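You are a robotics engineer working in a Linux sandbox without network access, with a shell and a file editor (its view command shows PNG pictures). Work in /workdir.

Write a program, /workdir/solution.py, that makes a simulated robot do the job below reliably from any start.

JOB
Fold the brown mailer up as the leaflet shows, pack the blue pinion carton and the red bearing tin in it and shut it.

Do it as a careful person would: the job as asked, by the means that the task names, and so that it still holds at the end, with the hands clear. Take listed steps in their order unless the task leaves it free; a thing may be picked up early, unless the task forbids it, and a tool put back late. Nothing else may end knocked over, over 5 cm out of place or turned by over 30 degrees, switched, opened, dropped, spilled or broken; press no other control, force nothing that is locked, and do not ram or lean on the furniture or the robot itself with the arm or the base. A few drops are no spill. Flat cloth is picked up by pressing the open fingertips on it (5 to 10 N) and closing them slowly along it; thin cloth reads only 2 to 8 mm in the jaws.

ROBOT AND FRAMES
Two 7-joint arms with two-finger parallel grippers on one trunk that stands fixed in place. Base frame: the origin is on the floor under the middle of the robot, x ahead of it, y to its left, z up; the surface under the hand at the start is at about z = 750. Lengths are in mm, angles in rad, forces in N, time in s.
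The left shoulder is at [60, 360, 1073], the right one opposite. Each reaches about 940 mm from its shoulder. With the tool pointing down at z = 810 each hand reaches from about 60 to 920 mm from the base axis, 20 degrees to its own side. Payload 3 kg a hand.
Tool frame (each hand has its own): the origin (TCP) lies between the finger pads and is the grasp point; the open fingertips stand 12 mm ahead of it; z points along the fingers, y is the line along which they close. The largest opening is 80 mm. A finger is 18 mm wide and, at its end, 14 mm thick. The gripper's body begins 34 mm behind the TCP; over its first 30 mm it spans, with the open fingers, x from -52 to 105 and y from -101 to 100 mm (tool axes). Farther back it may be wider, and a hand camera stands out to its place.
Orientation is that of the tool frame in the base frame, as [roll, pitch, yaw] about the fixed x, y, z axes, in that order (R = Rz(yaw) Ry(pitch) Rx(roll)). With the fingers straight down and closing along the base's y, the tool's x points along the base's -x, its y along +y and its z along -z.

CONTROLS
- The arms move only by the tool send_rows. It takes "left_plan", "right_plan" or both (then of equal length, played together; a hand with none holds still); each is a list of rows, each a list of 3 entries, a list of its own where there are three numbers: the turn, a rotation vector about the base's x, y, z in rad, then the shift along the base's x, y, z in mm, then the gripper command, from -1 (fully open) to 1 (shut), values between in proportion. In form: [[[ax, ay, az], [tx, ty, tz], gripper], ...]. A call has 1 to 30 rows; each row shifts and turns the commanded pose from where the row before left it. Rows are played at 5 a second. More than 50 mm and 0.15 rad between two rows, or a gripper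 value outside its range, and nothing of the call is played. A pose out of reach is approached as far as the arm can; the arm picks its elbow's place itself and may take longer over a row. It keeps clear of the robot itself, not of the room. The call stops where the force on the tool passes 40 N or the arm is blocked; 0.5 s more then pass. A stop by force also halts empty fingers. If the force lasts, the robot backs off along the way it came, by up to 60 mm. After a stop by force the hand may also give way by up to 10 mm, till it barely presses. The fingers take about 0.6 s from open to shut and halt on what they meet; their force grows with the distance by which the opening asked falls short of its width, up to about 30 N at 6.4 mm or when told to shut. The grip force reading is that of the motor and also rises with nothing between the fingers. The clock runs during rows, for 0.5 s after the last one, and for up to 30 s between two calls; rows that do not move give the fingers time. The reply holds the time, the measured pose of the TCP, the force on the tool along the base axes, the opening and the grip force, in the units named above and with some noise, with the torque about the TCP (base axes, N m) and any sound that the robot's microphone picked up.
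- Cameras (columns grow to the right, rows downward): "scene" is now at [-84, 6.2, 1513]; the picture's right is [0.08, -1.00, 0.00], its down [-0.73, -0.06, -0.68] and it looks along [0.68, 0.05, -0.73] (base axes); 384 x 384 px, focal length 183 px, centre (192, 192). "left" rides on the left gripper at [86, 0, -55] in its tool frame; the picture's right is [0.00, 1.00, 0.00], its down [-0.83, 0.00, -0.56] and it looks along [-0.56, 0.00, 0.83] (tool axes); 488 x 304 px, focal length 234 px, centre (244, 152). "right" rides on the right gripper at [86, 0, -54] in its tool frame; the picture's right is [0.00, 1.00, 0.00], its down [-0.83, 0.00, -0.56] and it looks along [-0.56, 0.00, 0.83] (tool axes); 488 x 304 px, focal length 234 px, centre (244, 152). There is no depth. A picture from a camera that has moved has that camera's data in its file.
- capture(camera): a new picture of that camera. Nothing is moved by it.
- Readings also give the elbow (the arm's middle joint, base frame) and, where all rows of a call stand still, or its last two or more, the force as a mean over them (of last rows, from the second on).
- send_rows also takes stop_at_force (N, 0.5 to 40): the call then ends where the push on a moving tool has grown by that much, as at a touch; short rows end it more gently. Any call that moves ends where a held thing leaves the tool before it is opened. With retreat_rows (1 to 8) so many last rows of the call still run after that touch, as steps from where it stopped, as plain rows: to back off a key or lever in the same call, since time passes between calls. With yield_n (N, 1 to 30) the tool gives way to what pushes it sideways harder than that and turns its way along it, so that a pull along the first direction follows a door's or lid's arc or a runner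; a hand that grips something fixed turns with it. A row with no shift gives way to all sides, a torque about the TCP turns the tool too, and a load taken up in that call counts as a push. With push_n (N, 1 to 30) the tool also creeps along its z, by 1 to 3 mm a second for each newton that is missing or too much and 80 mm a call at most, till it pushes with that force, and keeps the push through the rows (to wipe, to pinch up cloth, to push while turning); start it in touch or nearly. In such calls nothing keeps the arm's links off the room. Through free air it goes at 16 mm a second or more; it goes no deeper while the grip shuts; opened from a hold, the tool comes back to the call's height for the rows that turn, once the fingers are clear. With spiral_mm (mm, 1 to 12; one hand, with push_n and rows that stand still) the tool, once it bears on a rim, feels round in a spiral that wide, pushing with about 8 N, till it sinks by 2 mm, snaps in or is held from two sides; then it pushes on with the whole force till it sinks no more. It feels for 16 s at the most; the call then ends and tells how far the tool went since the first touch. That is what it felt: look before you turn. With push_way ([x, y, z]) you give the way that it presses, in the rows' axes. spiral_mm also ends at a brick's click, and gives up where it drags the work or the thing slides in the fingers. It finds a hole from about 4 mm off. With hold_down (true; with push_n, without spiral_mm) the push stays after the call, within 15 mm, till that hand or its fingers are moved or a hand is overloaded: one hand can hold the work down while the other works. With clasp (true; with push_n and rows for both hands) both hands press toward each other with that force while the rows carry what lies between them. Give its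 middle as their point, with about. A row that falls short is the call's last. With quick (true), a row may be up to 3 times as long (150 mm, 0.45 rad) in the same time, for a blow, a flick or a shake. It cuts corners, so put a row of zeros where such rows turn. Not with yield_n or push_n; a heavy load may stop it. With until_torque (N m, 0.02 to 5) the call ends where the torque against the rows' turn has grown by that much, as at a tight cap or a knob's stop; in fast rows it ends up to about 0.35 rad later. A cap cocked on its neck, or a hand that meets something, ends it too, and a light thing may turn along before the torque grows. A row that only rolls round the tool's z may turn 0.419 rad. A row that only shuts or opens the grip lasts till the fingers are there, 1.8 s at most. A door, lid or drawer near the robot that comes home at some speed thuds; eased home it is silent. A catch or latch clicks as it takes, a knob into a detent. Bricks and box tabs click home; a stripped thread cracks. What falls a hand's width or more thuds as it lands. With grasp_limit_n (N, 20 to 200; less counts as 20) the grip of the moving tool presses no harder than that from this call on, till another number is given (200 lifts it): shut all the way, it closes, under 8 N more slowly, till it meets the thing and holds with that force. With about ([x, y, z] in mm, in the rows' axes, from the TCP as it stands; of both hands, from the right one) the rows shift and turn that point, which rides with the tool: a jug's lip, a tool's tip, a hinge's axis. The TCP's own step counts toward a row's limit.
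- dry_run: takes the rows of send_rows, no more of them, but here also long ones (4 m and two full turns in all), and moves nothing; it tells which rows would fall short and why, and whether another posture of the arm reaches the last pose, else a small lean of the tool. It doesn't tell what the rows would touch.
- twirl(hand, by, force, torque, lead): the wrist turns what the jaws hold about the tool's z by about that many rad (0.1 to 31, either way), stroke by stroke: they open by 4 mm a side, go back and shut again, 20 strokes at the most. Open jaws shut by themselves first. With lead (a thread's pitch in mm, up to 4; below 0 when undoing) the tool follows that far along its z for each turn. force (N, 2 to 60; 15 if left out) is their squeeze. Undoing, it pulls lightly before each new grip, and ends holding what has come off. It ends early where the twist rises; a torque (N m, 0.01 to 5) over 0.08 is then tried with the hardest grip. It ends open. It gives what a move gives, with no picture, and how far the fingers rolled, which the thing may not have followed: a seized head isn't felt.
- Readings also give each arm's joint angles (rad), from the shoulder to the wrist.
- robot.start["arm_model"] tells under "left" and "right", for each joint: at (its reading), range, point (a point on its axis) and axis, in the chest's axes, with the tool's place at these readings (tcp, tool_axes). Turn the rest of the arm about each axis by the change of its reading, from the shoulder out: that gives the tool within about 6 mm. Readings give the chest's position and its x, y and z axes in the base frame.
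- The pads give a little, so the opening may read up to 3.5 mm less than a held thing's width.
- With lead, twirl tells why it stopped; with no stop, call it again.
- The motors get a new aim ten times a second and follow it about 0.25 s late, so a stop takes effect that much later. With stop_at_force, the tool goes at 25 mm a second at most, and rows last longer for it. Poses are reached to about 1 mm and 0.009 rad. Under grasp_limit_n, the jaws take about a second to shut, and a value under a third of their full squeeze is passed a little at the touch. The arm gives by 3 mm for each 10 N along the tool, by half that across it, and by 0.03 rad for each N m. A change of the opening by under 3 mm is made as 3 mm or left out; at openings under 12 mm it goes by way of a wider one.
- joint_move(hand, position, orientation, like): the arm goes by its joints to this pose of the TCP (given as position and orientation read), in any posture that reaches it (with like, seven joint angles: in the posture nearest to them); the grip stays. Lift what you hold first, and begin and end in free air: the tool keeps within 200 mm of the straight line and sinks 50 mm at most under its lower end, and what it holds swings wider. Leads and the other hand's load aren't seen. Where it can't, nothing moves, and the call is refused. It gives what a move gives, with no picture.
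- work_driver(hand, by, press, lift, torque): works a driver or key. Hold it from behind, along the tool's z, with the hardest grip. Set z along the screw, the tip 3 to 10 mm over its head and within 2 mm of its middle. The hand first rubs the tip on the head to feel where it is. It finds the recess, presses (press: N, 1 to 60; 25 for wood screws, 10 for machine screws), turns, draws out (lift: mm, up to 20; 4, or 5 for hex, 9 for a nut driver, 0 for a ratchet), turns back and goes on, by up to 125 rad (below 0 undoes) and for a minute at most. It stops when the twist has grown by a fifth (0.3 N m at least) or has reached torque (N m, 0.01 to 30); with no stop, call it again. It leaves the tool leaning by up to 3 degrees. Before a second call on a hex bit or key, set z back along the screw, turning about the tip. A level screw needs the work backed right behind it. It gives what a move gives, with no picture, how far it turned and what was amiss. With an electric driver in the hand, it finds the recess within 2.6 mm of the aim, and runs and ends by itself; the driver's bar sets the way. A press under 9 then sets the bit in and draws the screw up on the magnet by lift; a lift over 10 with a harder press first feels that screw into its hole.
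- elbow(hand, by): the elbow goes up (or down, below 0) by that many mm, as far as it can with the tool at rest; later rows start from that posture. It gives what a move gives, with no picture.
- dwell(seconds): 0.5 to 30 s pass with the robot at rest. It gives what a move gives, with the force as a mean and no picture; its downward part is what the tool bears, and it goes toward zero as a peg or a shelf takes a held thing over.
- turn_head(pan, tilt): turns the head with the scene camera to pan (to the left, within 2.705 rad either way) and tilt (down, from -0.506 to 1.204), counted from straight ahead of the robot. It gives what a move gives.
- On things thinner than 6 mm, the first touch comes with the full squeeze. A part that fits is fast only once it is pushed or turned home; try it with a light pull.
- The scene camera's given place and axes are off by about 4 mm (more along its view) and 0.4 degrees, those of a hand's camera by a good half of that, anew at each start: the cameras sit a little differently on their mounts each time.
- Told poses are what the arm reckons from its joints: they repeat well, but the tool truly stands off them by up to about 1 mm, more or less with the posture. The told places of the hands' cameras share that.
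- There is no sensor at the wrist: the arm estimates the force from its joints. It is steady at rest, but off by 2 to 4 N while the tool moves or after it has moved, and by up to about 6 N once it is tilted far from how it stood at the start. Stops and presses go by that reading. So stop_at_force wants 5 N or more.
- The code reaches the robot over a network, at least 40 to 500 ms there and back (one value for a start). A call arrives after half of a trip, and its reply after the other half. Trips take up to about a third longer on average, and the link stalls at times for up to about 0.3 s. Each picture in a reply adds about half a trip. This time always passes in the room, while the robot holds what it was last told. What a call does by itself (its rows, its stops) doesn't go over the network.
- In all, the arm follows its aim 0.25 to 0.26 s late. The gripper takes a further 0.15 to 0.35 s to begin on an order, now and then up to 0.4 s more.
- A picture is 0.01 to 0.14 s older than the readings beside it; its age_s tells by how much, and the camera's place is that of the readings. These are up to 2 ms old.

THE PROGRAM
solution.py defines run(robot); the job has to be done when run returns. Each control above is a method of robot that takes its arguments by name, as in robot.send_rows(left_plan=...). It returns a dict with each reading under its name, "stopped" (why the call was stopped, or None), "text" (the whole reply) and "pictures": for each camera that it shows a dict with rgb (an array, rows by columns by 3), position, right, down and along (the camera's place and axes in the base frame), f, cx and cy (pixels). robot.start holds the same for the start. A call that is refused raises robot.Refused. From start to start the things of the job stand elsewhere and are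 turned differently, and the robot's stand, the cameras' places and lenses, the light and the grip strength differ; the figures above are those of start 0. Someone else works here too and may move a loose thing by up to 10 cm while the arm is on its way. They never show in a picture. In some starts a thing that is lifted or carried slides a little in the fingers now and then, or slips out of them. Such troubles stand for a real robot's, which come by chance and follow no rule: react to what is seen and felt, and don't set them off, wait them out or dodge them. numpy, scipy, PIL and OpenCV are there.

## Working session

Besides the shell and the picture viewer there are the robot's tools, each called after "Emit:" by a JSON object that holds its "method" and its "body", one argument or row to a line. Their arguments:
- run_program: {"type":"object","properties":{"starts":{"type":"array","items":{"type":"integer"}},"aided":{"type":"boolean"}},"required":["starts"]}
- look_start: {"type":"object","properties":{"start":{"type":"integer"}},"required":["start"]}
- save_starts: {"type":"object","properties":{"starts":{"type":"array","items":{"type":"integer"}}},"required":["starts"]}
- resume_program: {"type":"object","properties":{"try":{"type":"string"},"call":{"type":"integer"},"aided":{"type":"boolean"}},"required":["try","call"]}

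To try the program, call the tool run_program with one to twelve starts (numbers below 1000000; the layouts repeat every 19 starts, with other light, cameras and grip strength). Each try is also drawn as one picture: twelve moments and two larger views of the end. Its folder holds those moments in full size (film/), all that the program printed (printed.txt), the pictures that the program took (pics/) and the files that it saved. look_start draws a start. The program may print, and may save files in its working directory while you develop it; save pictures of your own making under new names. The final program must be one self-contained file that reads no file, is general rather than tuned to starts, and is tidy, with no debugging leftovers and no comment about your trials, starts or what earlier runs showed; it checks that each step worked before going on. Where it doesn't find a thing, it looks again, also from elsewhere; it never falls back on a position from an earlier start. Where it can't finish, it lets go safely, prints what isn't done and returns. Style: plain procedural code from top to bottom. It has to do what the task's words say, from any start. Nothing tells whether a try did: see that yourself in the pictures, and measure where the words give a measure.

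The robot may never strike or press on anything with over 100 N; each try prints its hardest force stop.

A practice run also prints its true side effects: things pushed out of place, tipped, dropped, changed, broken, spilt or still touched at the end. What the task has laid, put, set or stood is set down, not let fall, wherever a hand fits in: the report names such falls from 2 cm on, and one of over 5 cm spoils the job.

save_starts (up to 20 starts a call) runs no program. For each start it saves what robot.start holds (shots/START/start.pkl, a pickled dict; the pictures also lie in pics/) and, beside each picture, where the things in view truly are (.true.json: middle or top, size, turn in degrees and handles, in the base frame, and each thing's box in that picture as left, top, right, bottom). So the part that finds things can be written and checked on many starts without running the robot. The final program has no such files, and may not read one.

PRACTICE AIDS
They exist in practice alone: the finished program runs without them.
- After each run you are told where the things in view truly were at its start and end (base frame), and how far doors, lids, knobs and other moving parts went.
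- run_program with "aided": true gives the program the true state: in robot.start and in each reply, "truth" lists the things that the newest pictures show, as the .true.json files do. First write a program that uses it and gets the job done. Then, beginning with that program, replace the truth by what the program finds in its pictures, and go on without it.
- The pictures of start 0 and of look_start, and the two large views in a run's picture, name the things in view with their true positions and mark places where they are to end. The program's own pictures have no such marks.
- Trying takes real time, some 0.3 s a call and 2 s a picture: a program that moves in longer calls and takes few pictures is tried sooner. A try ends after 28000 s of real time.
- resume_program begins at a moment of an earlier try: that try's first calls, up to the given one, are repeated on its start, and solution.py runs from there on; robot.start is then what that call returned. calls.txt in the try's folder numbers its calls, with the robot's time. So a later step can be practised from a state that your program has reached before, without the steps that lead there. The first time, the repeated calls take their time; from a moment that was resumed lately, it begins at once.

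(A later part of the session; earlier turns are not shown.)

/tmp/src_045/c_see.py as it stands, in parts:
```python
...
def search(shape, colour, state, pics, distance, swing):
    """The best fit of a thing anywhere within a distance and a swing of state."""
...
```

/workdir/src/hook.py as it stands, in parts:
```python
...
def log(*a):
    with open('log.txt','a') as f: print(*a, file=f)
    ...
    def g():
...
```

```bash
cd /workdir; sed -n 420,881p src/d_steps.py
```

```text
    path = [push(angle) for angle in (*np.linspace(start, 90, 7), 104, 118, 133)]
    if "stopped" in move(side, [shifted(path[0], 6 * out)] + path, step=10, retries=0):
        move(side, [nail(hinge, out, 85, 25), nail(hinge, out, 85, 100)], step=15)
        raise Stuck(f"the {wall} jammed against the fingers")
    move(side, [push(angle) for angle in (145, 157, 168, 179)], step=8, retries=1)
    wait(3)
    move(side, back, step=20, rest=1)
    expect({HAND[side] + " wall top": 12, wall: 87})
    look(side, unsure={wall: (0, 130)})
    if now.mailer[wall] < 50:
        raise Stuck(f"the {wall} does not stay up")


def raise_side(side):
    """Stand the outer wall up by the inner one, while the other hand holds the front wall."""
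    hand = HAND[side]

    def held(outer, inner, gap=0):
        return side_chain(side, outer, outer + (inner - outer) / 4, inner, 45), axes(-way(inner, side * V), -U), gap

    hold_front(-side)
    if now.mailer[hand + " outer wall"] > 35:
        return
    if now.mailer[hand + " inner wall"] < 50:
        crease_inner(side)
    travel(side, backed(held(0, 88, 80), 90), held(0, 88), held(92, 106), backed(held(58, 100), 60))
    move(side, [held(0, 88, 80)], step=25)
    grip(side, 60, 40, 25, 15, 8, 0)
    move(side, [held(*q) for q in between((0, 88), (92, 106), 14)], step=10)
    wait(4)
    move(side, [held(*q) for q in between((92, 106), (58, 100), 6)], step=12)
    grip(side, 60)
    move(side, [backed(aimed(side), 60)])
    expect({hand + " outer wall": 50, hand + " wall top": 10, hand + " inner wall": 32})
    travel(side, over_side(side))
    look(side, unsure={hand + " outer wall": (0, 90)})
    if now.mailer[hand + " outer wall"] < 35:
        raise Stuck(f"the {hand} outer wall does not stay up")


def hold_ears(side):
    """Press on the top edges of this side's ears, which stands the front and back walls upright."""
    front, back = now.mailer["front"], now.mailer["back"]
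    R = leaning(side * V, 14, side * V)

    def contact(wall):
        return 51.5 + 63.2 * cos(wall + 22.3), 1.5 + 63.2 * sin(wall + 22.3)

    def astride(wall, depth, tilt=0):
        reach, z = contact(wall)
        spin = turn(V, np.degrees(np.arctan2(tilt, 2 * reach)))
        return put((0, 0, 12), across(side, 80.5, z + tilt / 2 - depth), spin @ R, 2 * reach - 14)

    def on_back(wall, depth):
        (u, z), (u0, z0) = contact(wall), contact(front)
        return shifted(astride(front, depth, 5), vec(u - u0, 0, z - z0))

    travel(side, on_back(back, -80), astride(89, 6))
    move(side, [on_back(back, -5)], rest=2)
    trim(side)
    move(side, [on_back(back, 2.5)], step=2, rest=1)
    move(side, [on_back(wall, 2.5) for wall in np.linspace(back, front, 4)], step=3, rest=1)
    move(side, [astride(front, 3.5)], twist=1.1, rest=1)
    for wall in between(front, 89, 4):
        move(side, [astride(wall, 3.5)], rest=1)
    move(side, [astride(89, 6)], step=1, rest=1)
    now.holding[side] = now.aim[side]
    expect({"front": 88, "back": 89}, 4)


def roll_side(side, before_seating=None):
    """Roll the inner wall over the ears between the two fingers, and press its tab into the slot."""
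    hand, out = HAND[side], side * V

    def rolling(outer, inner):
        point = side_chain(side, outer, outer + min(65, 0.45 * (inner - outer)), inner, 38) + 1.5 * way(inner - 90, out)
        v, z = abs(point[1]), point[2]
        if inner < 138:
            return put((0, 27.5 * side, 12), across(side, v + 32, z - 45), leaning(out, 55, -U), 55)
        rise, run = z - min(50, z), 85.7 - v
        gap = np.hypot(rise, run)
        return put((0, gap / 2 * side, 12), across(side, 85.7, min(50, z)),
                   leaning(out, np.degrees(np.arctan2(rise, run)), -U), gap)

    def seating(z, gap, tilt=6):
        return put((0, 0, -34), across(side, 78.2, z + 46), leaning(out, -tilt, -U), gap)

    start = rolling(52, 95)
    travel(side, shifted(start, across(side, 40, 90)), start, *[rolling(90, a) for a in range(138, 263, 31)],
           seating(100, 0))
    move(side, [shifted(start, across(side, 40, 3))], step=25)
    move(side, [rolling(*q) for q in ((52, 95), (60, 105), (70, 115), (80, 126), (90, 138))], step=8, rest=1)
    move(side, [rolling(90, a) for a in (150, 162, 174, 186, 198)], step=5, twist=5.7, rest=1)
    move(side, [rolling(90, a) for a in (210, 222, 236, 250)], step=3, rest=1)
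    if before_seating:
        before_seating()
    move(side, [rolling(90, 262)], step=3, rest=1)
    move(side, [seating(21, 15)], step=2, twist=1.7, rest=3)
    grip(side, 12)
    grip(side, 9)
    clicks = 0
    for z in (13, 10, 8, 6, 4):
        clicks += clicks > 0 or "click" in move(side, [seating(z, 9)], step=1.5, rest=1, retries=0)
        if clicks:
            move(side, [seating(z - 2, 9)], step=1.5, rest=1, retries=0)
            break
    move(side, [seating(20, 9)], step=2, rest=1)
    grip(side, 36)
    move(side, [seating(100, 36, 0)])
    expect({hand + " outer wall": 90, hand + " wall top": 90, hand + " inner wall": 90}, 1)
    if not clicks:
        raise Stuck(f"the {hand} inner wall's tab did not click into its slot")


def fold_left_side():
    raise_side(1)
    let_front(-1)
    travel(-1, over_side(-1))
    look(-1, 1)
    hold_ears(-1)
    roll_side(1)
    release(-1)
    expect({"front": 88.5, "back": 88.5}, 1.5)
    travel(-1, over_side(-1))
    look(-1)


def fold_right_side():
    raise_side(-1)
    roll_side(-1, lambda: let_front(1))
    expect({"front": 89, "back": 89}, 0.5)
    for side in HAND:
        travel(side, over_side(side))
    look(1, -1)


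# ---------------------------------------------------------------- packing

def item_spot(side):
    """Where an item is in the mailer's frame, and whether that is inside the box."""
    spot = to_mailer(frame(now.items[side])[1])[0] * (1, 1, 0)
    return spot, abs(spot[0]) < 40 and abs(spot[1]) < 65


def seek_item(side):
    """Find an item in the box or on the table, from more and more places."""
    last = {"x": 600, "y": 210 * side, **(now.items[side] or {}), "z": ITEMS[side][3]}
    park(-side)
    for x, y in ((470, 290 * side), (None, None), (last["x"], last["y"]), (650, 250 * side), (420, 150 * side)):
        if x is None:
            if find_packed(side):
                return
            continue
        travel(side, (*to_mailer(vec(x, y, TABLE + 270), leaning(side * V, 0, side * V)), 80))
        found = find_item(side, pictures(HAND[side], HAND[-side], "scene"), last, 250)
        if found:
            now.items[side] = found
            return
    raise Stuck(f"the {ITEMS[side][0]} is not to be seen")


def find_packed(side):
    """Look straight down into the box: is the item in it?"""
    travel(side, over_side(side, 0, -16, 190))
    middle = {"x": now.mailer["x"], "y": now.mailer["y"], "z": ITEMS[side][3] + 3}
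    found = find_item(side, pictures(HAND[side]), middle, 56)
    if found:
        now.items[side] = found
    return bool(found) and item_spot(side)[1]


def picking(side):
    """The pose that takes an item by its upper half; the carton across its width."""
    _, shape, _, _, width = ITEMS[side]
    if shape is CARTON:
        R = turn(Z, (now.items[side]["yaw"] - now.mailer["yaw"] + 90) % 180 - 90) @ leaning(-side * V, 5, -U)
    else:
        R = leaning(side * V, 0, side * V)
    return item_spot(side)[0] + 20.5 * Z, R, width + 16


def make_room(side):
    """Slide the box away from an item until the hand that takes it is clear of walls and wings."""
    def room(shift):
        poses = [to_base(p + shift * side * V + rise * Z, R) for p, R, _ in [picking(side)] for rise in range(0, 150, 25)]
        return room_for_hand(poses, 70)

    shift = next((shift for shift in range(0, 200, 10) if room(shift) > 8), 200)
    if shift:
        slide(side, vec(now.mailer["x"], now.mailer["y"] - side * (shift + 10)))


def pick_up(side):
    """Come down on an item, looking again on the way, and take it. False if it isn't in the fingers."""
    width = ITEMS[side][4]
    travel(side, shifted(picking(side), 130 * Z), picking(side), (vec(0, 200 * side, 100), UPRIGHT, 0), dropping(side))
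    for height, leeway in ((28, 12), (0, 5)):
        before, spot = now.items[side], item_spot(side)[0]
        now.items[side] = find_item(side, pictures(HAND[side]), before, 24) or before
        if now.items[side] is before or np.linalg.norm(item_spot(side)[0] - spot) > leeway:
            return False
        move(side, [shifted(picking(side), height * Z)], step=10 + height / 2, rest=2, retries=0)
    grip(side, 0)
    return abs(opening(side) - width + 1) < 4


def dropping(side):
    """As low in this side's half of the box as the hand can go."""
    return vec(4, 28 * side, 40.5), leaning(-side * V, 5, -U), 0


def slipped(side):
    """How far towards the lid the item sits off the middle of the fingers that hold it over the box."""
    _, shape, colour, height, _ = ITEMS[side]
    pic, = pictures(HAND[side])
    p, R = measured(side)
    fits = []
    for shift in range(-16, 17, 8):
        x, y, z = p + R @ vec(shift, 0, 20.5 - height)
        guess = {"x": x, "y": y, "z": z - TABLE, "yaw": now.mailer["yaw"]}
        fits.append(refine(shape, colour, guess, [pic], {"x": 5, "y": 2, "z": 4}))
    best = max(fits, key=lambda fit: stands_out(shape, colour, fit, pic))
    return -(frame(best)[1] - p) @ R[:, 0] if stands_out(shape, colour, best, pic) > 0.5 else 0


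def set_down(side):
    """Carry the held item into the box and let go of it there. False if it is lost on the way."""
    width = ITEMS[side][4]
    start, drop = aimed(side), dropping(side)
    for poses in ([shifted(start, 30 * Z)], [shifted(start, 85 * Z)],
                  [(vec(0, start[0][1], 105), UPRIGHT, 0), shifted(drop, 62 * Z)]):
        move(side, poses, step=20, rest=1, retries=0)
        if opening(side) < width - 8:
            return False
    drop = shifted(drop, -slipped(side) * U)
    move(side, [shifted(drop, 62 * Z), drop], step=15, rest=2, retries=0)
    move(side, [opened(shifted(aimed(side), -1.5 * side * V), width + 4)], rest=3)
    move(side, [shifted(aimed(side), across(side, -2.5, 30)), (vec(3, 28 * side, 130), UPRIGHT, width + 4)], step=20)
    return True


def pack(side):
    """Pick an item off the table and set it down in this side's half of the box."""
    for _ in range(6):
        seek_item(side)
        look(1, -1)
        if item_spot(side)[1]:
            return
        make_room(side)
        if pick_up(side) and set_down(side) and find_packed(side):
            return
        grip(side, 80)
        lift(side, max(0, 150 - aimed(side)[0][2]))
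    raise Stuck(f"the {ITEMS[side][0]} could not be put into the box")


# ---------------------------------------------------------------- closing
# From here on, lid is the lid's direction (90 upright, 180 shut) and tuck its fold against the lid.

LID_HINGE = vec(52.3, 0, 62.5)


def lid_angles():
    return now.mailer["back"] + now.mailer["lid"], now.mailer["tuck"]


def on_tuck(side, lid, tuck, gap=0):
    """The tuck between the fingers from its side."""
    point = LID_HINGE + 55 * side * V + 99.6 * way(lid) + 34 * way(lid + tuck)
    return point, axes(-cos(60) * way(lid + tuck) - sin(60) * side * V, way(lid + tuck)), gap


def take_tuck(side, lid, tuck):
    travel(side, backed(on_tuck(side, lid, tuck, 50), 80), on_tuck(side, lid, tuck), on_tuck(side, lid, 100),
           on_tuck(side, 94, 42), backed(on_tuck(side, 94, 42), 90))
    move(side, [on_tuck(side, lid, tuck, 50)], step=20)
    grip(side, 35, 20, 10, 0)


def swing_tuck(side, *keys):
    for a, b in zip(keys, keys[1:]):
        move(side, [on_tuck(side, *q) for q in between(a, b, 6)], step=10, rest=1)


def hold_lid(side):
    """Press down along the upright lid, which holds both it and the box."""
    move(side, [shifted(aimed(side), -5.5 * Z)], step=1.5, rest=2)
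    now.holding[side] = now.aim[side]


def let_tuck(side):
    now.holding.pop(side)
    move(side, [shifted(aimed(side), 5 * Z)], step=2)
    grip(side, 50)
    move(side, [backed(aimed(side), 90)])


def fold_wing(side):
    """Push a wing of the upright lid round, well past square."""
    out, name = side * V, HAND[side] + " wing"
    R = axes(-cos(22) * out - sin(22) * Z, Z)

    def push(angle, off=0):
        radius, thickness = (44, 14) if angle <= 90 else (30, 0)
        inward = radius * sin(angle) - (1.5 + off) * cos(angle)
        gap = 55 if angle < 115 else 2 * (inward - 5.8)
        point = LID_HINGE + 62 * Z + (72 + radius * cos(angle) + (1.5 + off) * sin(angle)) * out
        return put((8.8, 0, 12), point + (gap / 2 + thickness - inward) * U, R, gap)

    travel(side, shifted(push(0, 12), across(side, 70, 40)), push(90), push(157), shifted(push(90), across(side, 70, 60)))
    expect({"lid": now.mailer["lid"], "tuck": now.mailer["tuck"]})
    look(side)
    move(side, [shifted(push(0, 12), 40 * out), push(0, 12)], step=25, rest=1)
    move(side, [push(a) for a in range(0, 91, 15)], step=10)
    move(side, [push(105), push(120)], step=6, rest=2)
    for angle in (135, 147, 157):
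        move(side, [push(angle)], step=3, rest=2)
    wait(2)
    move(side, [push(a) for a in (147, 135, 120, 105)] + [push(90, 15)], step=6)
    move(side, [shifted(push(90, 15), across(side, 70, 60))], step=15, rest=1)
    expect({name: 91, "lid": now.mailer["lid"], "tuck": now.mailer["tuck"]})
    look(side, unsure={name: (0, 120)})
    if now.mailer[name] < 75:
        raise Stuck(f"the {name} does not stay folded")


def fold_lid_flaps():
    """Crease the tuck, stand the lid up by it and fold both wings; the hands take turns at the tuck."""
    park(-1)
    travel(1, over_side(1))
    look(1)
    hold_front(-1)
    look(1)
    lid, tuck = lid_angles()
    take_tuck(1, lid, tuck)
    swing_tuck(1, (lid, tuck), (lid, 100), (60, 55), (94, 42))
    hold_lid(1)
    let_front(-1)
    expect({"front": 89, "back": 90.5}, 0.5)
    expect({"lid": 1, "tuck": 44})
    fold_wing(-1)
    take_tuck(-1, *lid_angles())
    hold_lid(-1)
    let_tuck(1)
    fold_wing(1)
    let_tuck(-1)
    expect({"lid": now.mailer["lid"] - 12, "tuck": 48})
    for side in HAND:
        travel(side, over_side(side, 20, 190, 260))
    look(1, -1, unsure={"lid": (-50, 20)})


def shut_lid():
    """Bring the lid down by its tuck with one finger, steer the tuck in, and press it home with the other."""
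    R, jaw = leaning(-U, 15, -V), way(15)

    def at_tuck(lid, tuck, gap=80, off=0):
        radius, thickness = (42, 14) if lid + tuck <= 195 else (28, 0)
        point = LID_HINGE - 15 * V + 99.6 * way(lid) + radius * way(lid + tuck) + (1.5 + off) * way(lid + tuck - 90)
        return put((0, 0, 12), point + (gap / 2 + thickness) * jaw, R, gap)

    def at_lid(lid, gap=80):
        point = LID_HINGE - 15 * V + 52.7 * way(lid) + 1.5 * way(lid - 90)
        return put((0, 0, 12), point - gap / 2 * jaw, R, gap)

    corner = put((-2, 0, 12), vec(0, 84.7, 62.5), leaning(V, 40, V), 0)
    travel(1, shifted(corner, vec(0, 40, 60)), corner)
    move(1, [shifted(corner, vec(0, 15, 20)), shifted(corner, 4 * Z)], rest=3)
    move(1, [shifted(corner, -5 * Z)], step=2, rest=1)
    now.holding[1] = now.aim[1]
    start = lid_angles()
    if start[0] < 150:
        travel(-1, shifted(at_tuck(*start, off=10), 50 * Z), at_tuck(138, 112), at_lid(184))
        move(-1, [at_tuck(*start, off=10)], step=20)
        keys = [start, (max(112, start[0]), 82), (max(138, start[0]), 112), (152, 112), (159, 109)]
        for a, b, count, step in zip(keys, keys[1:], (5, 6, 3, 2), (8, 8, 5, 5)):
            move(-1, [at_tuck(*q) for q in between(a, b, count)], step=step, rest=1)
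        move(-1, [at_tuck(159, 109, gap) for gap in np.linspace(80, 48.4, 12)], rest=3)
        move(-1, [at_lid(159, gap) for gap in np.linspace(48.4, 80, 12)], rest=3)
    else:
        travel(-1, shifted(at_lid(159), 60 * Z), at_lid(184))
    move(-1, [at_lid(lid) for lid in (166, 173, 178, 181, 184)], step=2, rest=2)
    lift(-1, 80)
    release(1)
    expect({"lid": 91, "tuck": 88}, 4)
    for side in HAND:
        travel(side, over_side(side))
    look(1, -1, unsure={"lid": (0, 92), "tuck": (40, 100)})
    if lid_angles()[0] < 174:
        raise Stuck("the lid does not stay shut")


# ---------------------------------------------------------------- the job

def let_go():
    """Open both hands where they are and take them up."""
    now.holding.clear()
    for side in HAND:
        move(side, [opened(aimed(side), min(80, opening(side) + 30))], rest=4, retries=1)
    for side in HAND:
        move(side, [backed(aimed(side), 40)], step=10, retries=0)
        move(side, [shifted(aimed(side), max(0, 220 - aimed(side)[0][2]) * Z)], retries=0)


def wake(robot):
    now.robot = robot
    now.reading = dict(robot.start)
    now.mount = {camera: np.zeros(7) for camera in ("scene", *HAND.values())}
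    now.aim = {side: (*measured(side), min(80, opening(side))) for side in HAND}
    now.trim = {side: np.zeros(3) for side in HAND}


def take_stock(unsure):
    """After a mishap: let go, draw both hands back and see how things stand."""
    let_go()
    for side in HAND:
        park(side)
    look(1, -1, unsure=unsure)


def side_folds(hand):
    return {hand + " outer wall": (0, 90), hand + " wall top": (0, 90), hand + " inner wall": (0, 130),
            "front": (60, 90), "back": (50, 90)}


def ear_folds(hand):
    return {"front": (60, 90), hand + " front ear": (0, 110), hand + " back ear": (0, 110)}


LID_FOLDS = {"lid": (-60, 92), "tuck": (0, 100), "left wing": (0, 100), "right wing": (0, 100)}

# Each step with the folds that it may leave anywhere within a range if it goes wrong.
STEPS = [("finding the mailer", survey, {}),
         ("raising the front wall", fold_front, {"front": (0, 110)}),
         ("bringing the blank within reach", bring_near, {"front": (50, 110)}),
         ("raising the back wall", fold_back, {"back": (0, 100), "lid": (-60, 20), "tuck": (0, 80)}),
         ("turning the right ears in", fold_right_ears, ear_folds("right")),
         ("turning the left ears in", lambda: fold_ears(1), ear_folds("left")),
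         ("rolling the left side wall", fold_left_side, side_folds("left")),
         ("rolling the right side wall", fold_right_side, side_folds("right")),
         ("packing the pinion carton", lambda: pack(1), {}),
         ("packing the bearing tin", lambda: pack(-1), {}),
         ("folding the lid's flaps", fold_lid_flaps, LID_FOLDS),
         ("shutting the lid", shut_lid, LID_FOLDS)]


def run(robot):
    wake(robot)
    for index, (_, step, unsure) in enumerate(STEPS):
        for attempt in range(3):
            try:
                if attempt:
                    take_stock(unsure)
                step()
                break
            except (Stuck, robot.Refused) as reason:
                print(f"Trouble: {reason}.")
        else:
            print("Not done: " + ", ".join(name for name, _, _ in STEPS[index:]) + ".")
            let_go()
            return
    print("The mailer is folded, packed and shut.")
```

```bash
cd /workdir; cat src/c_see.py; cat src/hook.py; cat dev/sum.sh dev/cl.sh
```

```text
# ---------------------------------------------------------------- seeing

def camera_of(pic, mount):
    """Axes (right, down, along) and place of a picture's camera, corrected by how it sits on its mount."""
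    return pic.axes @ turn(mount[3:6], 1), pic.place + pic.axes @ mount[:3]


def project(pic, points, mount=None):
    R, place = camera_of(pic, now.mount[pic.camera] if mount is None else mount)
    seen = (points - place) @ R
    return seen[..., :2] / np.maximum(seen[..., 2:], 5) * pic.f + pic.centre


def sample(image, pixels):
    """Values of an image at pixels, given as an array of rows by columns by 2."""
    return cv2.remap(image, np.float32(pixels), None, cv2.INTER_LINEAR)


def in_view(pic, pixels):
    return sample(pic.clear, pixels[None])[0] > 0.99


def cover(pic, blocks, mount=None):
    """Mask of the pixels that convex blocks cover."""
    mask = np.zeros(pic.rgb.shape[:2], np.uint8)
    for corners in blocks:
        if ((corners - pic.place) @ pic.axes[:, 2]).min() > 5:
            pixels = np.clip(project(pic, corners, mount), -5000, 5000)
            cv2.fillConvexPoly(mask, cv2.convexHull(np.int32(pixels * 16)), 1, shift=4)
    return mask


def chroma(rgb):
    """Warmth (red against blue) and greenness of each pixel, whatever its brightness."""
    r, g, b = np.moveaxis(np.log(cv2.GaussianBlur(np.float32(rgb), (0, 0), 0.8) + 4), 2, 0)
    return np.dstack([r - b, 2 * g - r - b])


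def develop(camera, shot):
    """A picture with its camera's data, the pixels clear of the hands and maps of the three colours."""
    pic = SimpleNamespace(camera=camera, rgb=np.asarray(shot["rgb"]), place=vec(*shot["position"]), f=shot["f"],
                          axes=np.array([shot["right"], shot["down"], shot["along"]], float).T,
                          centre=vec(shot["cx"], shot["cy"]) - 0.5)
    hands = []
    for side, hand in HAND.items():
        p, R = measured(side)
        hands += [corners @ R.T + p for corners in hand_blocks(now.reading[hand + "_finger_gap"])]
    hidden = cv2.dilate(cover(pic, hands), np.ones((3, 3) if camera == "scene" else (15, 15), np.uint8))
    pic.clear = np.float32(np.pad(1 - hidden[3:-3, 3:-3], 3))
    tint = chroma(pic.rgb)
    warm, green = np.moveaxis(tint - table_tint(pic, tint), 2, 0)
    pic.light = np.log(cv2.GaussianBlur(np.float32(pic.rgb).mean(axis=2), (0, 0), 0.7) + 6)
    pic.colour = {"brown": np.clip(warm / 0.5, 0, 1) * np.clip(3 - np.abs(green - 0.15 * warm) / 0.2, 0, 1),
                  "blue": np.clip(-warm / 0.7, 0, 1),
                  "red": np.clip(-green / 0.8, 0, 1) * np.clip(warm / 0.5, 0, 1)}
    return pic


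def table_tint(pic, tint):
    """The colour cast of a camera: the commonest cool tint on the table, around the mailer once that is known."""
    x, y = (now.mailer["x"] + 140, now.mailer["y"]) if now.mailer else (600, 0)
    spots = block(x + np.arange(-200, 170, 6), y + np.arange(-280, 280, 6), (TABLE,))
    pixels = project(pic, spots)
    tints = sample(tint, pixels[None])[0][in_view(pic, pixels)]
    if len(tints) > 1500 or pic.camera not in now.grey:
        tints = tints if len(tints) > 100 else tint.reshape(-1, 2)
        cool = tints[np.abs(tints[:, 0] - np.percentile(tints[:, 0], 20)) < 0.15]
        now.grey[pic.camera] = np.median(cool, axis=0)
    return np.float32(now.grey[pic.camera])


def first_hit(shape, poses, place, rays):
    """For each ray from place: how far along it the thing begins, and with which part (-1: none)."""
    nearest, which = np.full(len(rays), np.inf), np.full(len(rays), -1)
    for index, (part, (R, t)) in enumerate(zip(shape.values(), poses)):
        normals = part.planes[:, :3] @ R.T
        speed = rays @ normals.T + 1e-12
        reach = (part.planes[:, 3] - normals @ (place - t)) / speed
        enter = np.where(speed < 0, reach, 0).max(axis=1)
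        hit = (enter < np.where(speed > 0, reach, np.inf).min(axis=1)) & (enter < nearest)
        nearest[hit], which[hit] = enter[hit], index
    return nearest, which


def outline(shape, state, pic, mount=None):
    """The points of a thing that make an edge as seen from a picture's camera.

    Gives for each its part, its place on that part and in the base frame, the way out of the part
    across the view, the last two also in the picture, and whether the background lies beyond it
    (free) rather than another part.
    """
    mount = now.mount[pic.camera] if mount is None else mount
    place = camera_of(pic, mount)[1]
    poses = placed(shape, state)
    parts = np.concatenate([np.full(len(part.rims), i) for i, part in enumerate(shape.values())])
    own = np.vstack([part.rims[:, 0] for part in shape.values()])
    rims = np.vstack([part.rims @ R.T + np.outer((1, 0, 0, 0), t) for part, (R, t) in zip(shape.values(), poses)])
    grazed = (((rims[:, :1] - place) * rims[:, 2:]).sum(axis=2)).prod(axis=1) < 0
    parts, own, (points, along, normal, face) = parts[grazed], own[grazed], np.moveaxis(rims[grazed], 1, 0)
    rays = points - place
    out = unit(np.cross(rays, along))
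    out *= np.sign((out * (normal + face)).sum(axis=1))[:, None]
    aside = out * np.linalg.norm(rays, axis=1, keepdims=True) / pic.f
    depth = first_hit(shape, poses, place, rays - 0.3 * aside)[0]
    beyond, other = first_hit(shape, poses, place, rays + 1.5 * aside)
    free = (other < 0) & (first_hit(shape, poses, place, rays + 4 * aside)[1] < 0)
    flush = np.abs((np.array([R[:, 2] for R, _ in poses])[other] * face).sum(axis=1)) > 0.9
    keep = (depth > 0.985) & (free | (other >= 0) & (beyond > 0.985) & ~(flush & (beyond < 1.03)))
    pixels = project(pic, points[keep], mount)
    return SimpleNamespace(parts=parts[keep], own=own[keep], points=points[keep], out=out[keep], free=free[keep],
                           pixels=pixels, across=unit(project(pic, (points + out)[keep], mount) - pixels))


def edge_offsets(pic, colour, line, reach):
    """How far out of each outline point, in pixels, the picture has its edge, and how clear that is (0 to 1)."""
    steps = np.arange(-reach - 2, reach + 2.1, 0.5)
    pixels = line.pixels[:, None] + steps[:, None] * line.across[:, None]
    tone, light, clear = (sample(image, pixels) for image in (pic.colour[colour], pic.light, pic.clear))
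    strength = np.where(line.free[:, None], (tone[:, :-6] - tone[:, 6:]) / 0.5,
                        np.abs(light[:, 1:-5] - light[:, 5:-1]) / 0.4) * (np.minimum(clear[:, :-6], clear[:, 6:]) > 0.99)
    left, middle, right = strength[:, :-2], strength[:, 1:-1], strength[:, 2:]
    steps = steps[4:-4]
    peaks = np.minimum(middle, 1) * (middle >= left) * (middle > right) * np.exp(-0.7 * (steps / reach) ** 2)
    best = np.arange(len(peaks)), peaks.argmax(axis=1)
    bend = np.maximum(2 * middle[best] - left[best] - right[best], 1e-3)
    offsets = steps[best[1]] + np.clip(0.25 * (right[best] - left[best]) / bend, -0.25, 0.25)
    return offsets, np.clip((np.minimum(middle[best], 1) - 0.2) / 0.8, 0, 1) * (peaks[best] > 0)


def agreement(shape, colour, state, pics):
    """The share of a thing's outline against the background that the pictures bear out, and its length."""
    found = []
    for pic in pics:
        line = outline(shape, state, pic)
        offsets, clarity = edge_offsets(pic, colour, line, 3)
        found += list(((np.abs(offsets) < 2) & (clarity > 0.15))[line.free & in_view(pic, line.pixels)])
    return sum(found) / max(len(found), 20), len(found)


def refine(shape, colour, state, pics, spread, calibrate=False, reaches=(14, 10, 7, 5, 3, 3, 2)):
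    """Least squares fit of a thing's edges to the pictures.

    spread tells for each entry of state how far it may be off. With calibrate, the place, turn
    and edge bias of each camera are fitted too. Gives the new state.
    """
    names = list(spread)
    cameras = sorted({pic.camera for pic in pics}) if calibrate else []
    scale = np.r_[list(spread.values()), [2.5, 2.5, 2.5, 0.25, 0.25, 0.25, 0.5] * len(cameras)]
    change = np.zeros(len(scale))

    def unpack(change):
        moved = {**state, **{name: state[name] + d for name, d in zip(names, change)}}
        return moved, {**now.mount, **dict(zip(cameras, change[len(names):].reshape(-1, 7)))}

    def shifts(change, lines):
        moved, mounts = unpack(change)
        R, t = map(np.array, zip(*placed(shape, moved)))
        result = []
        for pic, line in zip(pics, lines):
            points = np.einsum("nij,nj->ni", R[line.parts], line.own) + t[line.parts]
            pixels = project(pic, points, mounts[pic.camera])
            result.append(((pixels - line.pixels) * line.across).sum(axis=1) + mounts[pic.camera][6] * line.free)
        return np.concatenate(result)

    for reach in reaches:
        moved, mounts = unpack(change)
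        lines = [outline(shape, moved, pic, mounts[pic.camera]) for pic in pics]
        offsets, clarity = np.hstack([edge_offsets(pic, colour, line, reach) for pic, line in zip(pics, lines)])
        trust = clarity * np.where(np.concatenate([line.free for line in lines]), 1, 0.15 * (reach <= 5))
        base = shifts(change, lines)
        slopes = np.array([(shifts(change + 0.1 * d, lines) - base) / 0.1 for d in np.eye(len(scale))]).T
        step = np.zeros(len(scale))
        for _ in range(5):
            weight = trust / (1 + ((offsets - base - slopes @ step) / (0.3 * reach)) ** 2) / (0.5 + 0.4 * reach) ** 2
            step = np.linalg.solve(slopes.T * weight @ slopes + np.diag(scale ** -2.0),
                                   slopes.T * weight @ (offsets - base) - change / scale ** 2)
        change = change + step
    moved, now.mount = unpack(change)
    return moved


def search(shape, colour, state, pics, distance, swing):
    """The best fit of a thing anywhere within a distance and a swing of state."""
    origin = frame(state)[1]
    shifts = np.arange(-distance, distance + 1, 8)
    grid = block(shifts, shifts, (0,))
    yaws = np.arange(-swing, swing + 1, 5)
    scores = np.zeros((len(yaws), len(grid)))
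    for pic in pics:
        line = outline(shape, state, pic)
        chosen = np.flatnonzero(line.free)[::1 + line.free.sum() // 80]
        for row, yaw in zip(scores, yaws):
            inside, outside = (project(pic, (line.points + by * line.out - origin)[chosen] @ turn(Z, yaw).T
                                       + origin + grid[:, None]) for by in (-8, 8))
            row += ((sample(pic.colour[colour], inside) - sample(pic.colour[colour], outside))
                    * sample(pic.clear, inside) * sample(pic.clear, outside)).sum(axis=1)
    fits = []
    for _ in range(3):
        turned, spot = np.unravel_index(scores.argmax(), scores.shape)
        scores[:, np.linalg.norm(grid - grid[spot], axis=1) < 30] = -np.inf
        guess = {**state, "x": state["x"] + grid[spot, 0], "y": state["y"] + grid[spot, 1],
                 "yaw": state["yaw"] + yaws[turned]}
        fits.append(refine(shape, colour, guess, pics, {"x": 10, "y": 10, "yaw": 6 if swing else 0.01}))
    return max(fits, key=lambda fit: sum(np.prod(agreement(shape, colour, fit, [pic])) for pic in pics))


def silhouette(shape, state, pic):
    return cover(pic, [part.corners @ R.T + t for part, (R, t) in zip(shape.values(), placed(shape, state))])


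def fold_score(state, pics):
    """How well the mailer in this state fills the brown of the pictures and nothing else."""
    return sum(float((silhouette(MAILER, state, pic) * pic.clear * (pic.colour["brown"] - 0.45)).sum()) for pic in pics)


def stands_out(shape, colour, state, pic):
    """By how much a thing's place in a picture has more of its colour than the band round it (0 to 1)."""
    inside = silhouette(shape, state, pic)
    width = 2 * int(0.15 * np.sqrt(inside.sum())) + 5
    band = cv2.dilate(inside, np.ones((width, width), np.uint8)) - inside
    inner, outer = ((mask * pic.clear * pic.colour[colour]).sum() / max((mask * pic.clear).sum(), 150)
                    for mask in (inside, band))
    return inner - outer


def pictures(*cameras):
    return [develop(camera, call("capture", camera=camera)["pictures"][camera]) for camera in cameras]


def expect(folds, spread=8):
    """Note the angles that a step should have left, and how far off they may be."""
    now.mailer.update(folds)
    now.spread.update(dict.fromkeys(folds, spread))


def fit_mailer(state, pics, unsure):
    """Fit place and folds; unsure gives the range of angles to try for folds that may not have come off."""
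    if unsure:
        state = refine(MAILER, "brown", state, pics, {"x": 3, "y": 3, "yaw": 2}, reaches=(7, 4))
    for name, (low, high) in list(unsure.items()) * min(len(unsure), 2):
        tries = [{**state, name: angle} for angle in range(low, high + 1, 4)]
        state = max(tries, key=lambda s: fold_score(s, pics) - abs(s[name] - now.mailer[name]))
    return refine(MAILER, "brown", state, pics, {"x": 5, "y": 5, "yaw": 3, **now.spread, **dict.fromkeys(unsure, 6)})


def look(*sides, unsure={}):
    """Fit the mailer to new pictures from these hands. Gives how far it is from where it was thought to be."""
    cameras = [HAND[side] for side in sides]
    pics = pictures(*cameras)
    state = fit_mailer(now.mailer, pics, unsure)
    for more in (["scene"], list(HAND.values()), None):
        share, length = agreement(MAILER, "brown", state, pics)
        if share > 0.7 and length > 25:
            break
        if more is None:
            raise Stuck("the mailer cannot be made out in the pictures")
        pics += pictures(*more)
        state = fit_mailer(search(MAILER, "brown", now.mailer, pics, 130, 45), pics, unsure)
    moved = np.linalg.norm(frame(state)[1] - frame(now.mailer)[1]) + abs(state["yaw"] - now.mailer["yaw"])
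    now.mailer = state
    now.spread = {name: min(spread, 3) for name, spread in {**now.spread, **dict.fromkeys(unsure, 3)}.items()}
    return moved


def glance(side, panel):
    """How far a panel of the held mailer has come off the table, from a close picture."""
    pics = pictures(HAND[side])
    fits = [refine(MAILER, "brown", {**now.mailer, panel: angle}, pics, {"x": 1.5, "y": 1.5, "yaw": 0.4, panel: 5},
                   reaches=(10, 7, 5, 3)) for angle in range(0, 49, 8)]
    expect({panel: max(fits, key=lambda fit: fold_score(fit, pics))[panel]}, 3)
    return now.mailer[panel]

# ======== practice hooks ========
import pickle, time, traceback
np.set_printoptions(precision=1, suppress=True, linewidth=250)
CFG = dict(globals().get('CFG', {}))
D = SimpleNamespace(n=CFG.get('call', 0), truth={}, shots=[], looks=[], step='', fresh={}, places={})
TN = {'front wall':'front','back wall':'back','lid':'lid','tuck flap':'tuck'}
for _h in ('left','right'):
    TN.update({f'{_h} {k}':f'{_h} {k}' for k in ('front ear','back ear','outer wall','wall top','inner wall')}); TN[_h+' lid wing']=_h+' wing'
AB = lambda n: {'front':'F','back':'B','lid':'L','tuck':'t'}.get(n) or n[0]+{'front ear':'fe','back ear':'be','outer wall':'O','wall top':'T','inner wall':'I','wing':'w'}.get(n.split(' ',1)[-1], n[1:])
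def log(*a):
    with open('log.txt','a') as f: print(*a, file=f)
def true_angles(T): return {v:T['brown mailer '+k]['now'] for k,v in TN.items() if 'brown mailer '+k in T}
def true_state(T, base):
    an = true_angles(T); s = {**base, **an}; names = list(MAILER)
    P = placed(MAILER, {**s,'x':0,'y':0,'yaw':0}); m=[]; w=[]
    piv = {'front':(-51.5,0),'back':(51.5,0),'lid':(112.5,0)}
    for h,sg in (('left',1),('right',-1)): piv.update({h+' front ear':(-82.8,80*sg),h+' back ear':(82.8,80*sg),h+' outer wall':(0,83.2*sg),h+' wall top':(0,144.2*sg),h+' inner wall':(0,151.1*sg)})
    if an.get('back',base['back'])<3: piv.update({'tuck':(212.1,0),'left wing':(160.6,72),'right wing':(160.6,-72)})
    def known(n): return n=='floor' or ((n in an or base[n]==0) and known(MAILER[n].parent))
    for k,v in TN.items():
        t=T.get('brown mailer '+k)
        if t and v in piv and known(MAILER[v].parent):
            R,o=P[names.index(MAILER[v].parent)]; m.append(complex(*(R@vec(*piv[v],1.5)+o)[:2])); w.append(complex(*t['pivot'][:2]))
    if 'brown mailer' in T: m.append(0j); w.append(complex(*T['brown mailer']['centre'][:2]))
    if len(m)>=3:
        m=np.array(m);w=np.array(w); a=np.angle(np.sum((w-w.mean())*np.conj(m-m.mean()))); o=w.mean()-m.mean()*np.exp(1j*a)
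        s.update(x=o.real,y=o.imag,yaw=np.degrees(a))
    return s, an, len(m)
_call = call
def call(name, **k):
    D.n += 1
    try: r = _call(name, **k)
    except now.robot.Refused as e: log(D.n, 'REFUSED', name, e); raise
    T = {t['name']:t for t in r.get('truth',[])}; D.truth = T
    if name=='capture': D.fresh.update(T); D.shots.append((k['camera'], r['pictures'][k['camera']], {a:b for a,b in now.reading.items() if a.startswith(('left_','right_'))})); return r
    fr = traceback.extract_stack()[:-1]; who = [f.name for f in fr if f.name not in ('play','send','spare_elbow','take_up','swing','<genexpr>','move','grip','lift','travel','wait','<lambda>','park')][-1]
    s = '%d %s%s t=%.0f' % (D.n, who, {'joint_move':'.J','dwell':'.W','elbow':'.E'}.get(name,''), r['clock'])
    for side,h in HAND.items():
        if (h+'_plan' in k or k.get('hand')==h) and now.mailer:
            s += ' %s p%s F%s g%.0f' % (h[0], to_mailer(measured(side)[0])[0].round(), force(side).round(), opening(side))
    for side in now.holding:
        if HAND[side]+'_plan' not in k: s += ' H%.0f' % force(side)[2]
    for n in ('blue pinion carton','red bearing tin','brown mailer'):
        if n in T:
            c = vec(*T[n]['centre']); o = D.places.get(n)
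            if o is not None and np.linalg.norm(c-o)>(15 if n[:2]=='br' else 4) and who not in ('set_down','slide'): log(D.n, 'SHIFT', who, n, o, c, T[n]['tilt'])
            D.places[n] = c
    if r['left_elbow'][1]>410: s += ' ELBOW%.0f' % r['left_elbow'][1]
    if name=='joint_move' or r['stopped']: s += ' q' + ','.join('%.1f'%q for q in r[(k.get('hand') or list(k)[0][:-5])+'_joint angles']) if name!='dwell' else ''
    if r['stopped']: s += ' STOP ' + str(r['stopped'])[:110]
    ex = [l[l.find('(row'):][:70] if 'out of reach' in l else l[:90] for l in r['text'].split('\n') if not l.startswith(('left_','right_','clock','chest','head','left joints','right joints','truth','stops so far','stopped in'))]
    s += ' |' + ''.join(' %s=%.0f' % (AB(n),a) for n,a in true_angles(T).items() if abs(a)>1.5)
    t = T.get('brown mailer')
    if t and now.mailer: s += ' | %s y%.0f t%s' % (to_mailer(vec(*t['centre']))[0].round(), t['yaw']+90-now.mailer['yaw'], t['tilt'])
    log(s, *ex); return r
_look = look
def look(*sides, unsure={}):
    D.fresh = {}; D.shots = []; before = dict(now.mailer); spread = dict(now.spread); t0 = time.process_time(); err = None
    try: moved = _look(*sides, unsure=unsure)
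    except Stuck as e: err = e
    est = dict(now.mailer); s = '%d LOOK %s %s %.1fs' % (D.n, traceback.extract_stack()[-2].name, ''.join(c[0][0] for c in D.shots), time.process_time()-t0)
    true, an, k = true_state(D.fresh, before if CFG.get('truth') or err else est)
    if D.fresh:
        s += ' d(%.1f %.1f %.1f)n%d' % (est['x']-true['x'], est['y']-true['y'], est['yaw']-true['yaw'], k)
        s += ''.join(' %s=%.0f%+.0f' % (AB(n), a, est[n]-a) for n,a in an.items() if abs(a)>2 or abs(est[n])>2)
    else: s += ' (%.1f %.1f %.1f)' % (est['x'],est['y'],est['yaw']) + ''.join(' %s=%.0f' % (AB(n),est[n]) for n in TN.values() if abs(est[n])>2)
    log(s, 'LOST' if err else 'moved %.1f' % moved)
    D.looks.append(dict(n=D.n, shots=D.shots, before=before, spread=spread, unsure=unsure, est=est, true=dict(true), known=list(an), mount=dict(now.mount), grey=dict(now.grey), who=traceback.extract_stack()[-2].name, sides=sides))
    bad = err or (k>=3 and max(abs(est[c]-true[c]) for c in 'xy')>3.5) or abs(est['yaw']-true['yaw'])>2 or any(abs(est[n]-a)>9 for n,a in an.items())
    if CFG.get('guard') and bad: log('   OVERRIDE')
    if D.fresh and (CFG.get('truth') or CFG.get('guard') and bad):
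        now.mailer = true; now.spread = {n:min(v,3) for n,v in now.spread.items()}
        return np.linalg.norm(frame(true)[1]-frame(before)[1])+abs(true['yaw']-before['yaw'])
    if err: raise err
    return moved
_glance = glance
def glance(side, panel):
    D.fresh = {}; D.shots = []; before = dict(now.mailer); a = _glance(side, panel); true, an, k = true_state(D.fresh, now.mailer)
    log(D.n, 'GLANCE', panel, '%.0f' % a, an.get(panel))
    D.looks.append(dict(n=D.n, shots=D.shots, before=before, panel=panel, est=dict(now.mailer), true=dict(true), known=list(an), mount=dict(now.mount), grey=dict(now.grey), who='glance'))
    if CFG.get('guard') and panel in an and abs(a-an[panel])>9: log('   OVERRIDE'); a = now.mailer[panel] = an[panel]
    return a
_find_item = find_item
_slipped = slipped
def slipped(side):
    D.fresh = {}; D.shots = []; d = _slipped(side); t = D.fresh.get(ITEMS[side][0])
    log(D.n, 'SLIPPED %.1f' % d, t and ((vec(*t['centre'])-measured(side)[0]) @ measured(side)[1], t['tilt']))
    D.looks.append(dict(n=D.n, who='held', side=side, shots=D.shots, true=t, before=dict(now.mailer), mount=dict(now.mount), grey=dict(now.grey)))
    return d
def find_item(side, pics, around, distance):
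    s = _find_item(side, pics, around, distance); t = D.fresh.get(ITEMS[side][0])
    log(D.n, 'ITEM', ITEMS[side][0], s and vec(s['x'],s['y'],s['z'],s['yaw']), t and (t['centre'],t['yaw'],t['tilt']))
    D.looks.append(dict(n=D.n, who='item', side=side, shots=D.shots[-len(pics):], around=around, distance=distance, est=s, true=t, before=dict(now.mailer), mount=dict(now.mount), grey=dict(now.grey)))
    if (CFG.get('truth') or CFG.get('guard') and not s and distance!=56) and t: log('   OVERRIDE'); return {'x':t['centre'][0],'y':t['centre'][1],'yaw':t['yaw'],'z':ITEMS[side][3]}
    return s
def _wrap(i, name, f, unsure):
    def g():
        if i < CFG.get('first', 0) or i > CFG.get('last', 99): return
        if i: pickle.dump({k:v for k,v in vars(now).items() if k not in ('robot','reading')}, open('state%d_%d.pkl' % (i, D.n), 'wb'))
        log('== %d %s call %d t=%.0f' % (i, name, D.n, now.reading['clock']))
        try: f()
        except Stuck as e: log('STUCK', e); raise
        finally:
            if i==0:
                true = true_state(D.fresh, now.mailer)[0]
                log('SURVEY', vec(*[now.mailer[k] for k in ('x','y','yaw')]), 'd', vec(*[now.mailer[k]-true[k] for k in ('x','y','yaw')]), *[str(now.mount[h].round(2).tolist()) for h in HAND.values()])
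                D.looks.append(dict(n=D.n, who='survey', shots=D.shots, true=true, est=dict(now.mailer)))
            pickle.dump(D.looks, open('looks.pkl','wb'))
    return name, g, unsure
STEPS = [_wrap(i, *s) for i, s in enumerate(STEPS)]
_wake = wake
def wake(robot):
    _wake(robot)
    if 'state' in CFG: vars(now).update(pickle.loads(CFG['state']))
#!/bin/bash
# sum.sh RUN 'pattern' starts...
cd /workdir; r=$(printf %03d $1); p="$2"; shift 2
for d in ${@:-$(ls -d runs/${r}_start* | sed 's/.*start//')}; do echo "--- $d"; grep -E "$p" runs/${r}_start$d/log.txt | cut -c1-${W:-200}; done
#!/bin/bash
# cl.sh RUN START FROM TO
cd /workdir; awk -v a=$3 -v b=$4 '$1+0>=a && $1+0<=b' runs/$(printf %03d $1)_start$2/log.txt | sed -E 's/ [lr][fb]e=[0-9]+//g; s/the force on the tool passed its limit at//; s/\(the readings[^|]*//; s/ q[-0-9.,]+//; s/stopped in //' | cut -c1-${W:-150}
```

```bash
cd /workdir; cat > dev/seat.py <<'EOF'
import sys,re,glob
for d in sorted(sum([glob.glob('runs/%03d_start*'%int(r)) for r in sys.argv[1:]],[])):
    L=open(d+'/log.txt').read().split('\n')
    for h in 'lr':
        rows=[]
        for l in L:
            m=re.match(r'(\d+) (roll_side|seat\w*) t=\d+ '+h+r' p\[(.*?)\] F\[(.*?)\] g(\d+)(.*)',l)
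            if m and int(m[5])<=12:
                p=[float(x) for x in m[3].split()];F=[float(x) for x in m[4].split()]
                T=re.search(h+r'T=(\d+)',l);I=re.search(h+r'I=(\d+)',l);O=re.search(h+r'O=(\d+)',l)
                rows.append('v%.0f z%.0f F%.0f,%.0f T%s%s%s'%(abs(p[1]),p[2],F[1]*(1 if h=='l' else -1),F[2],T[1] if T else '?',' CLK' if 'click' in l else '',' STOP' if 'STOP' in l else ''))
        fin=[re.search(h+r'T=(\d+)',l) for l in L]; fin=[f[1] for f in fin if f]
        print(d[5:],h,' | '.join(rows[2:]),'=>',fin[-1] if fin else None)
EOF
python3 dev/seat.py 45 46
```

```text
045_start0 l v81 z33 F3,27 T65 | v81 z32 F2,28 T73 | v81 z31 F3,32 T81 CLK | v81 z30 F4,34 T95 | v81 z32 F-4,2 T95 => 91
045_start0 r v82 z32 F6,24 T69 | v82 z31 F6,24 T80 CLK | v82 z30 F5,25 T91 | v81 z33 F-2,-1 T93 => 90
045_start12 l v82 z32 F8,25 T62 | v81 z32 F9,29 T65 | v81 z32 F9,31 T70 | v81 z31 F10,34 T80 CLK | v81 z29 F10,35 T94 | v82 z29 F1,3 T94 STOP | v82 z32 F0,-1 T94 => 90
045_start12 r v82 z34 F2,2 T59 | v81 z33 F7,21 T60 | v81 z33 F8,26 T62 | v81 z32 F6,29 T67 | v82 z31 F8,32 T80 CLK | v81 z30 F5,31 T90 | v82 z33 F-2,1 T94 => 91
045_start13 l v82 z32 F6,21 T62 | v81 z32 F7,25 T67 | v81 z30 F8,26 T80 CLK | v81 z29 F8,29 T90 | v81 z33 F-1,-2 T93 => 89
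045_start13 r v82 z32 F3,26 T66 | v82 z31 F4,27 T80 CLK | v82 z30 F4,29 T87 | v82 z33 F-1,0 T90 => 87
045_start15 l v82 z33 F4,18 T61 | v82 z32 F3,24 T64 | v82 z31 F7,28 T76 | v82 z31 F7,31 T82 CLK | v82 z30 F9,33 T95 | v82 z32 F-1,-2 T94 => 91
045_start15 r v82 z34 F-0,6 T60 | v81 z33 F4,19 T61 | v81 z32 F6,26 T66 | v81 z31 F6,27 T79 | v81 z31 F6,30 T80 CLK | v81 z29 F7,32 T95 | v82 z32 F-1,0 T95 => 91
045_start3 l  => 5
045_start3 r  => 2
045_start6 l v81 z32 F8,24 T62 | v81 z32 F9,26 T65 | v81 z30 F9,28 T78 | v81 z29 F9,31 T91 CLK | v81 z29 F10,34 T94 | v81 z33 F-0,-1 T94 => 90
045_start6 r v81 z32 F4,25 T63 | v82 z31 F8,26 T81 CLK | v81 z30 F8,30 T84 | v82 z32 F1,1 T84 => 81
045_start7 l v82 z31 F1,24 T71 | v82 z31 F4,26 T81 CLK | v82 z30 F5,29 T88 | v82 z32 F-3,-0 T89 => 85
045_start7 r v82 z32 F5,23 T64 | v81 z32 F6,26 T69 | v81 z30 F6,30 T81 CLK | v81 z29 F7,30 T95 | v82 z32 F1,-1 T95 => 92
045_start8 l v82 z32 F5,27 T64 | v81 z32 F5,31 T71 | v81 z31 F4,30 T80 CLK | v81 z29 F5,32 T94 | v81 z32 F-0,3 T94 => 91
045_start8 r v81 z32 F-0,1 T94 => 94
046_start20 l v82 z32 F4,24 T71 | v82 z31 F4,29 T81 CLK | v81 z29 F4,27 T94 | v82 z33 F-1,2 T95 => 92
046_start20 r v82 z33 F2,24 T64 | v82 z31 F5,25 T80 CLK | v82 z30 F4,27 T95 | v82 z33 F-1,-1 T95 => 92
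046_start21 l v81 z32 F6,22 T63 | v81 z32 F6,26 T70 | v81 z30 F6,28 T82 CLK | v81 z29 F7,30 T95 | v82 z33 F0,-1 T94 => 92
046_start21 r v82 z32 F5,21 T72 | v82 z30 F5,25 T82 CLK | v82 z29 F6,26 T92 | v81 z33 F1,-1 T93 => 90
046_start23 l v80 z32 F4,24 T62 | v80 z32 F5,28 T66 | v81 z31 F5,30 T77 | v80 z30 F6,34 T82 CLK | v80 z29 F7,36 T95 | v81 z32 F-4,-1 T95 => 91
046_start23 r v82 z33 F2,0 T60 | v82 z33 F7,18 T61 | v82 z32 F8,24 T65 | v82 z31 F8,27 T78 | v82 z31 F9,32 T80 CLK | v82 z31 F9,35 T81 | v82 z32 F1,1 T81 => 79
046_start28 l v82 z34 F2,3 T59 | v82 z33 F5,20 T60 | v82 z33 F7,25 T62 | v82 z33 F8,30 T65 | v81 z31 F8,30 T80 CLK | v81 z30 F9,34 T88 | v81 z32 F-2,2 T90 => 87
046_start28 r v82 z34 F-1,4 T56 | v82 z34 F-0,2 T59 | v82 z33 F4,18 T61 | v82 z32 F6,26 T65 | v82 z32 F6,29 T75 | v81 z31 F7,32 T80 CLK | v81 z30 F6,33 T86 | v81 z34 F-1,2 T89 => 86
046_start29 l v82 z31 F4,20 T77 | v82 z31 F5,25 T80 CLK | v82 z29 F8,26 T94 | v81 z32 F3,-4 T94 => 91
046_start29 r v82 z31 F4,23 T79 | v82 z30 F4,27 T86 CLK | v82 z29 F4,29 T95 | v82 z32 F-0,-0 T95 => 93
046_start3 l v81 z31 F3,23 T79 | v81 z31 F3,26 T81 CLK | v81 z29 F5,29 T95 | v81 z32 F-2,-1 T95 => 92
046_start3 r v81 z32 F5,23 T73 | v82 z30 F5,27 T86 CLK | v81 z29 F5,28 T95 | v81 z32 F1,-1 T94 => 92
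046_start30 l v82 z32 F11,24 T63 | v82 z30 F9,22 T80 CLK | v81 z30 F10,29 T82 | v82 z32 F1,-2 T82 => 79
046_start30 r v81 z32 F3,21 T66 | v81 z31 F3,23 T74 | v81 z31 F3,27 T82 CLK | v81 z29 F5,30 T95 | v82 z33 F-0,1 T94 => 91
046_start33 l v81 z34 F1,5 T60 | v81 z33 F6,20 T61 | v81 z32 F6,27 T64 | v81 z32 F6,28 T68 | v81 z30 F6,30 T82 CLK | v81 z29 F6,33 T95 | v81 z32 F-3,-0 T95 => 92
046_start33 r v82 z32 F7,26 T65 | v82 z32 F7,30 T68 | v82 z30 F8,33 T82 CLK | v82 z29 F9,36 T95 | v82 z33 F3,2 T94 => 91
```

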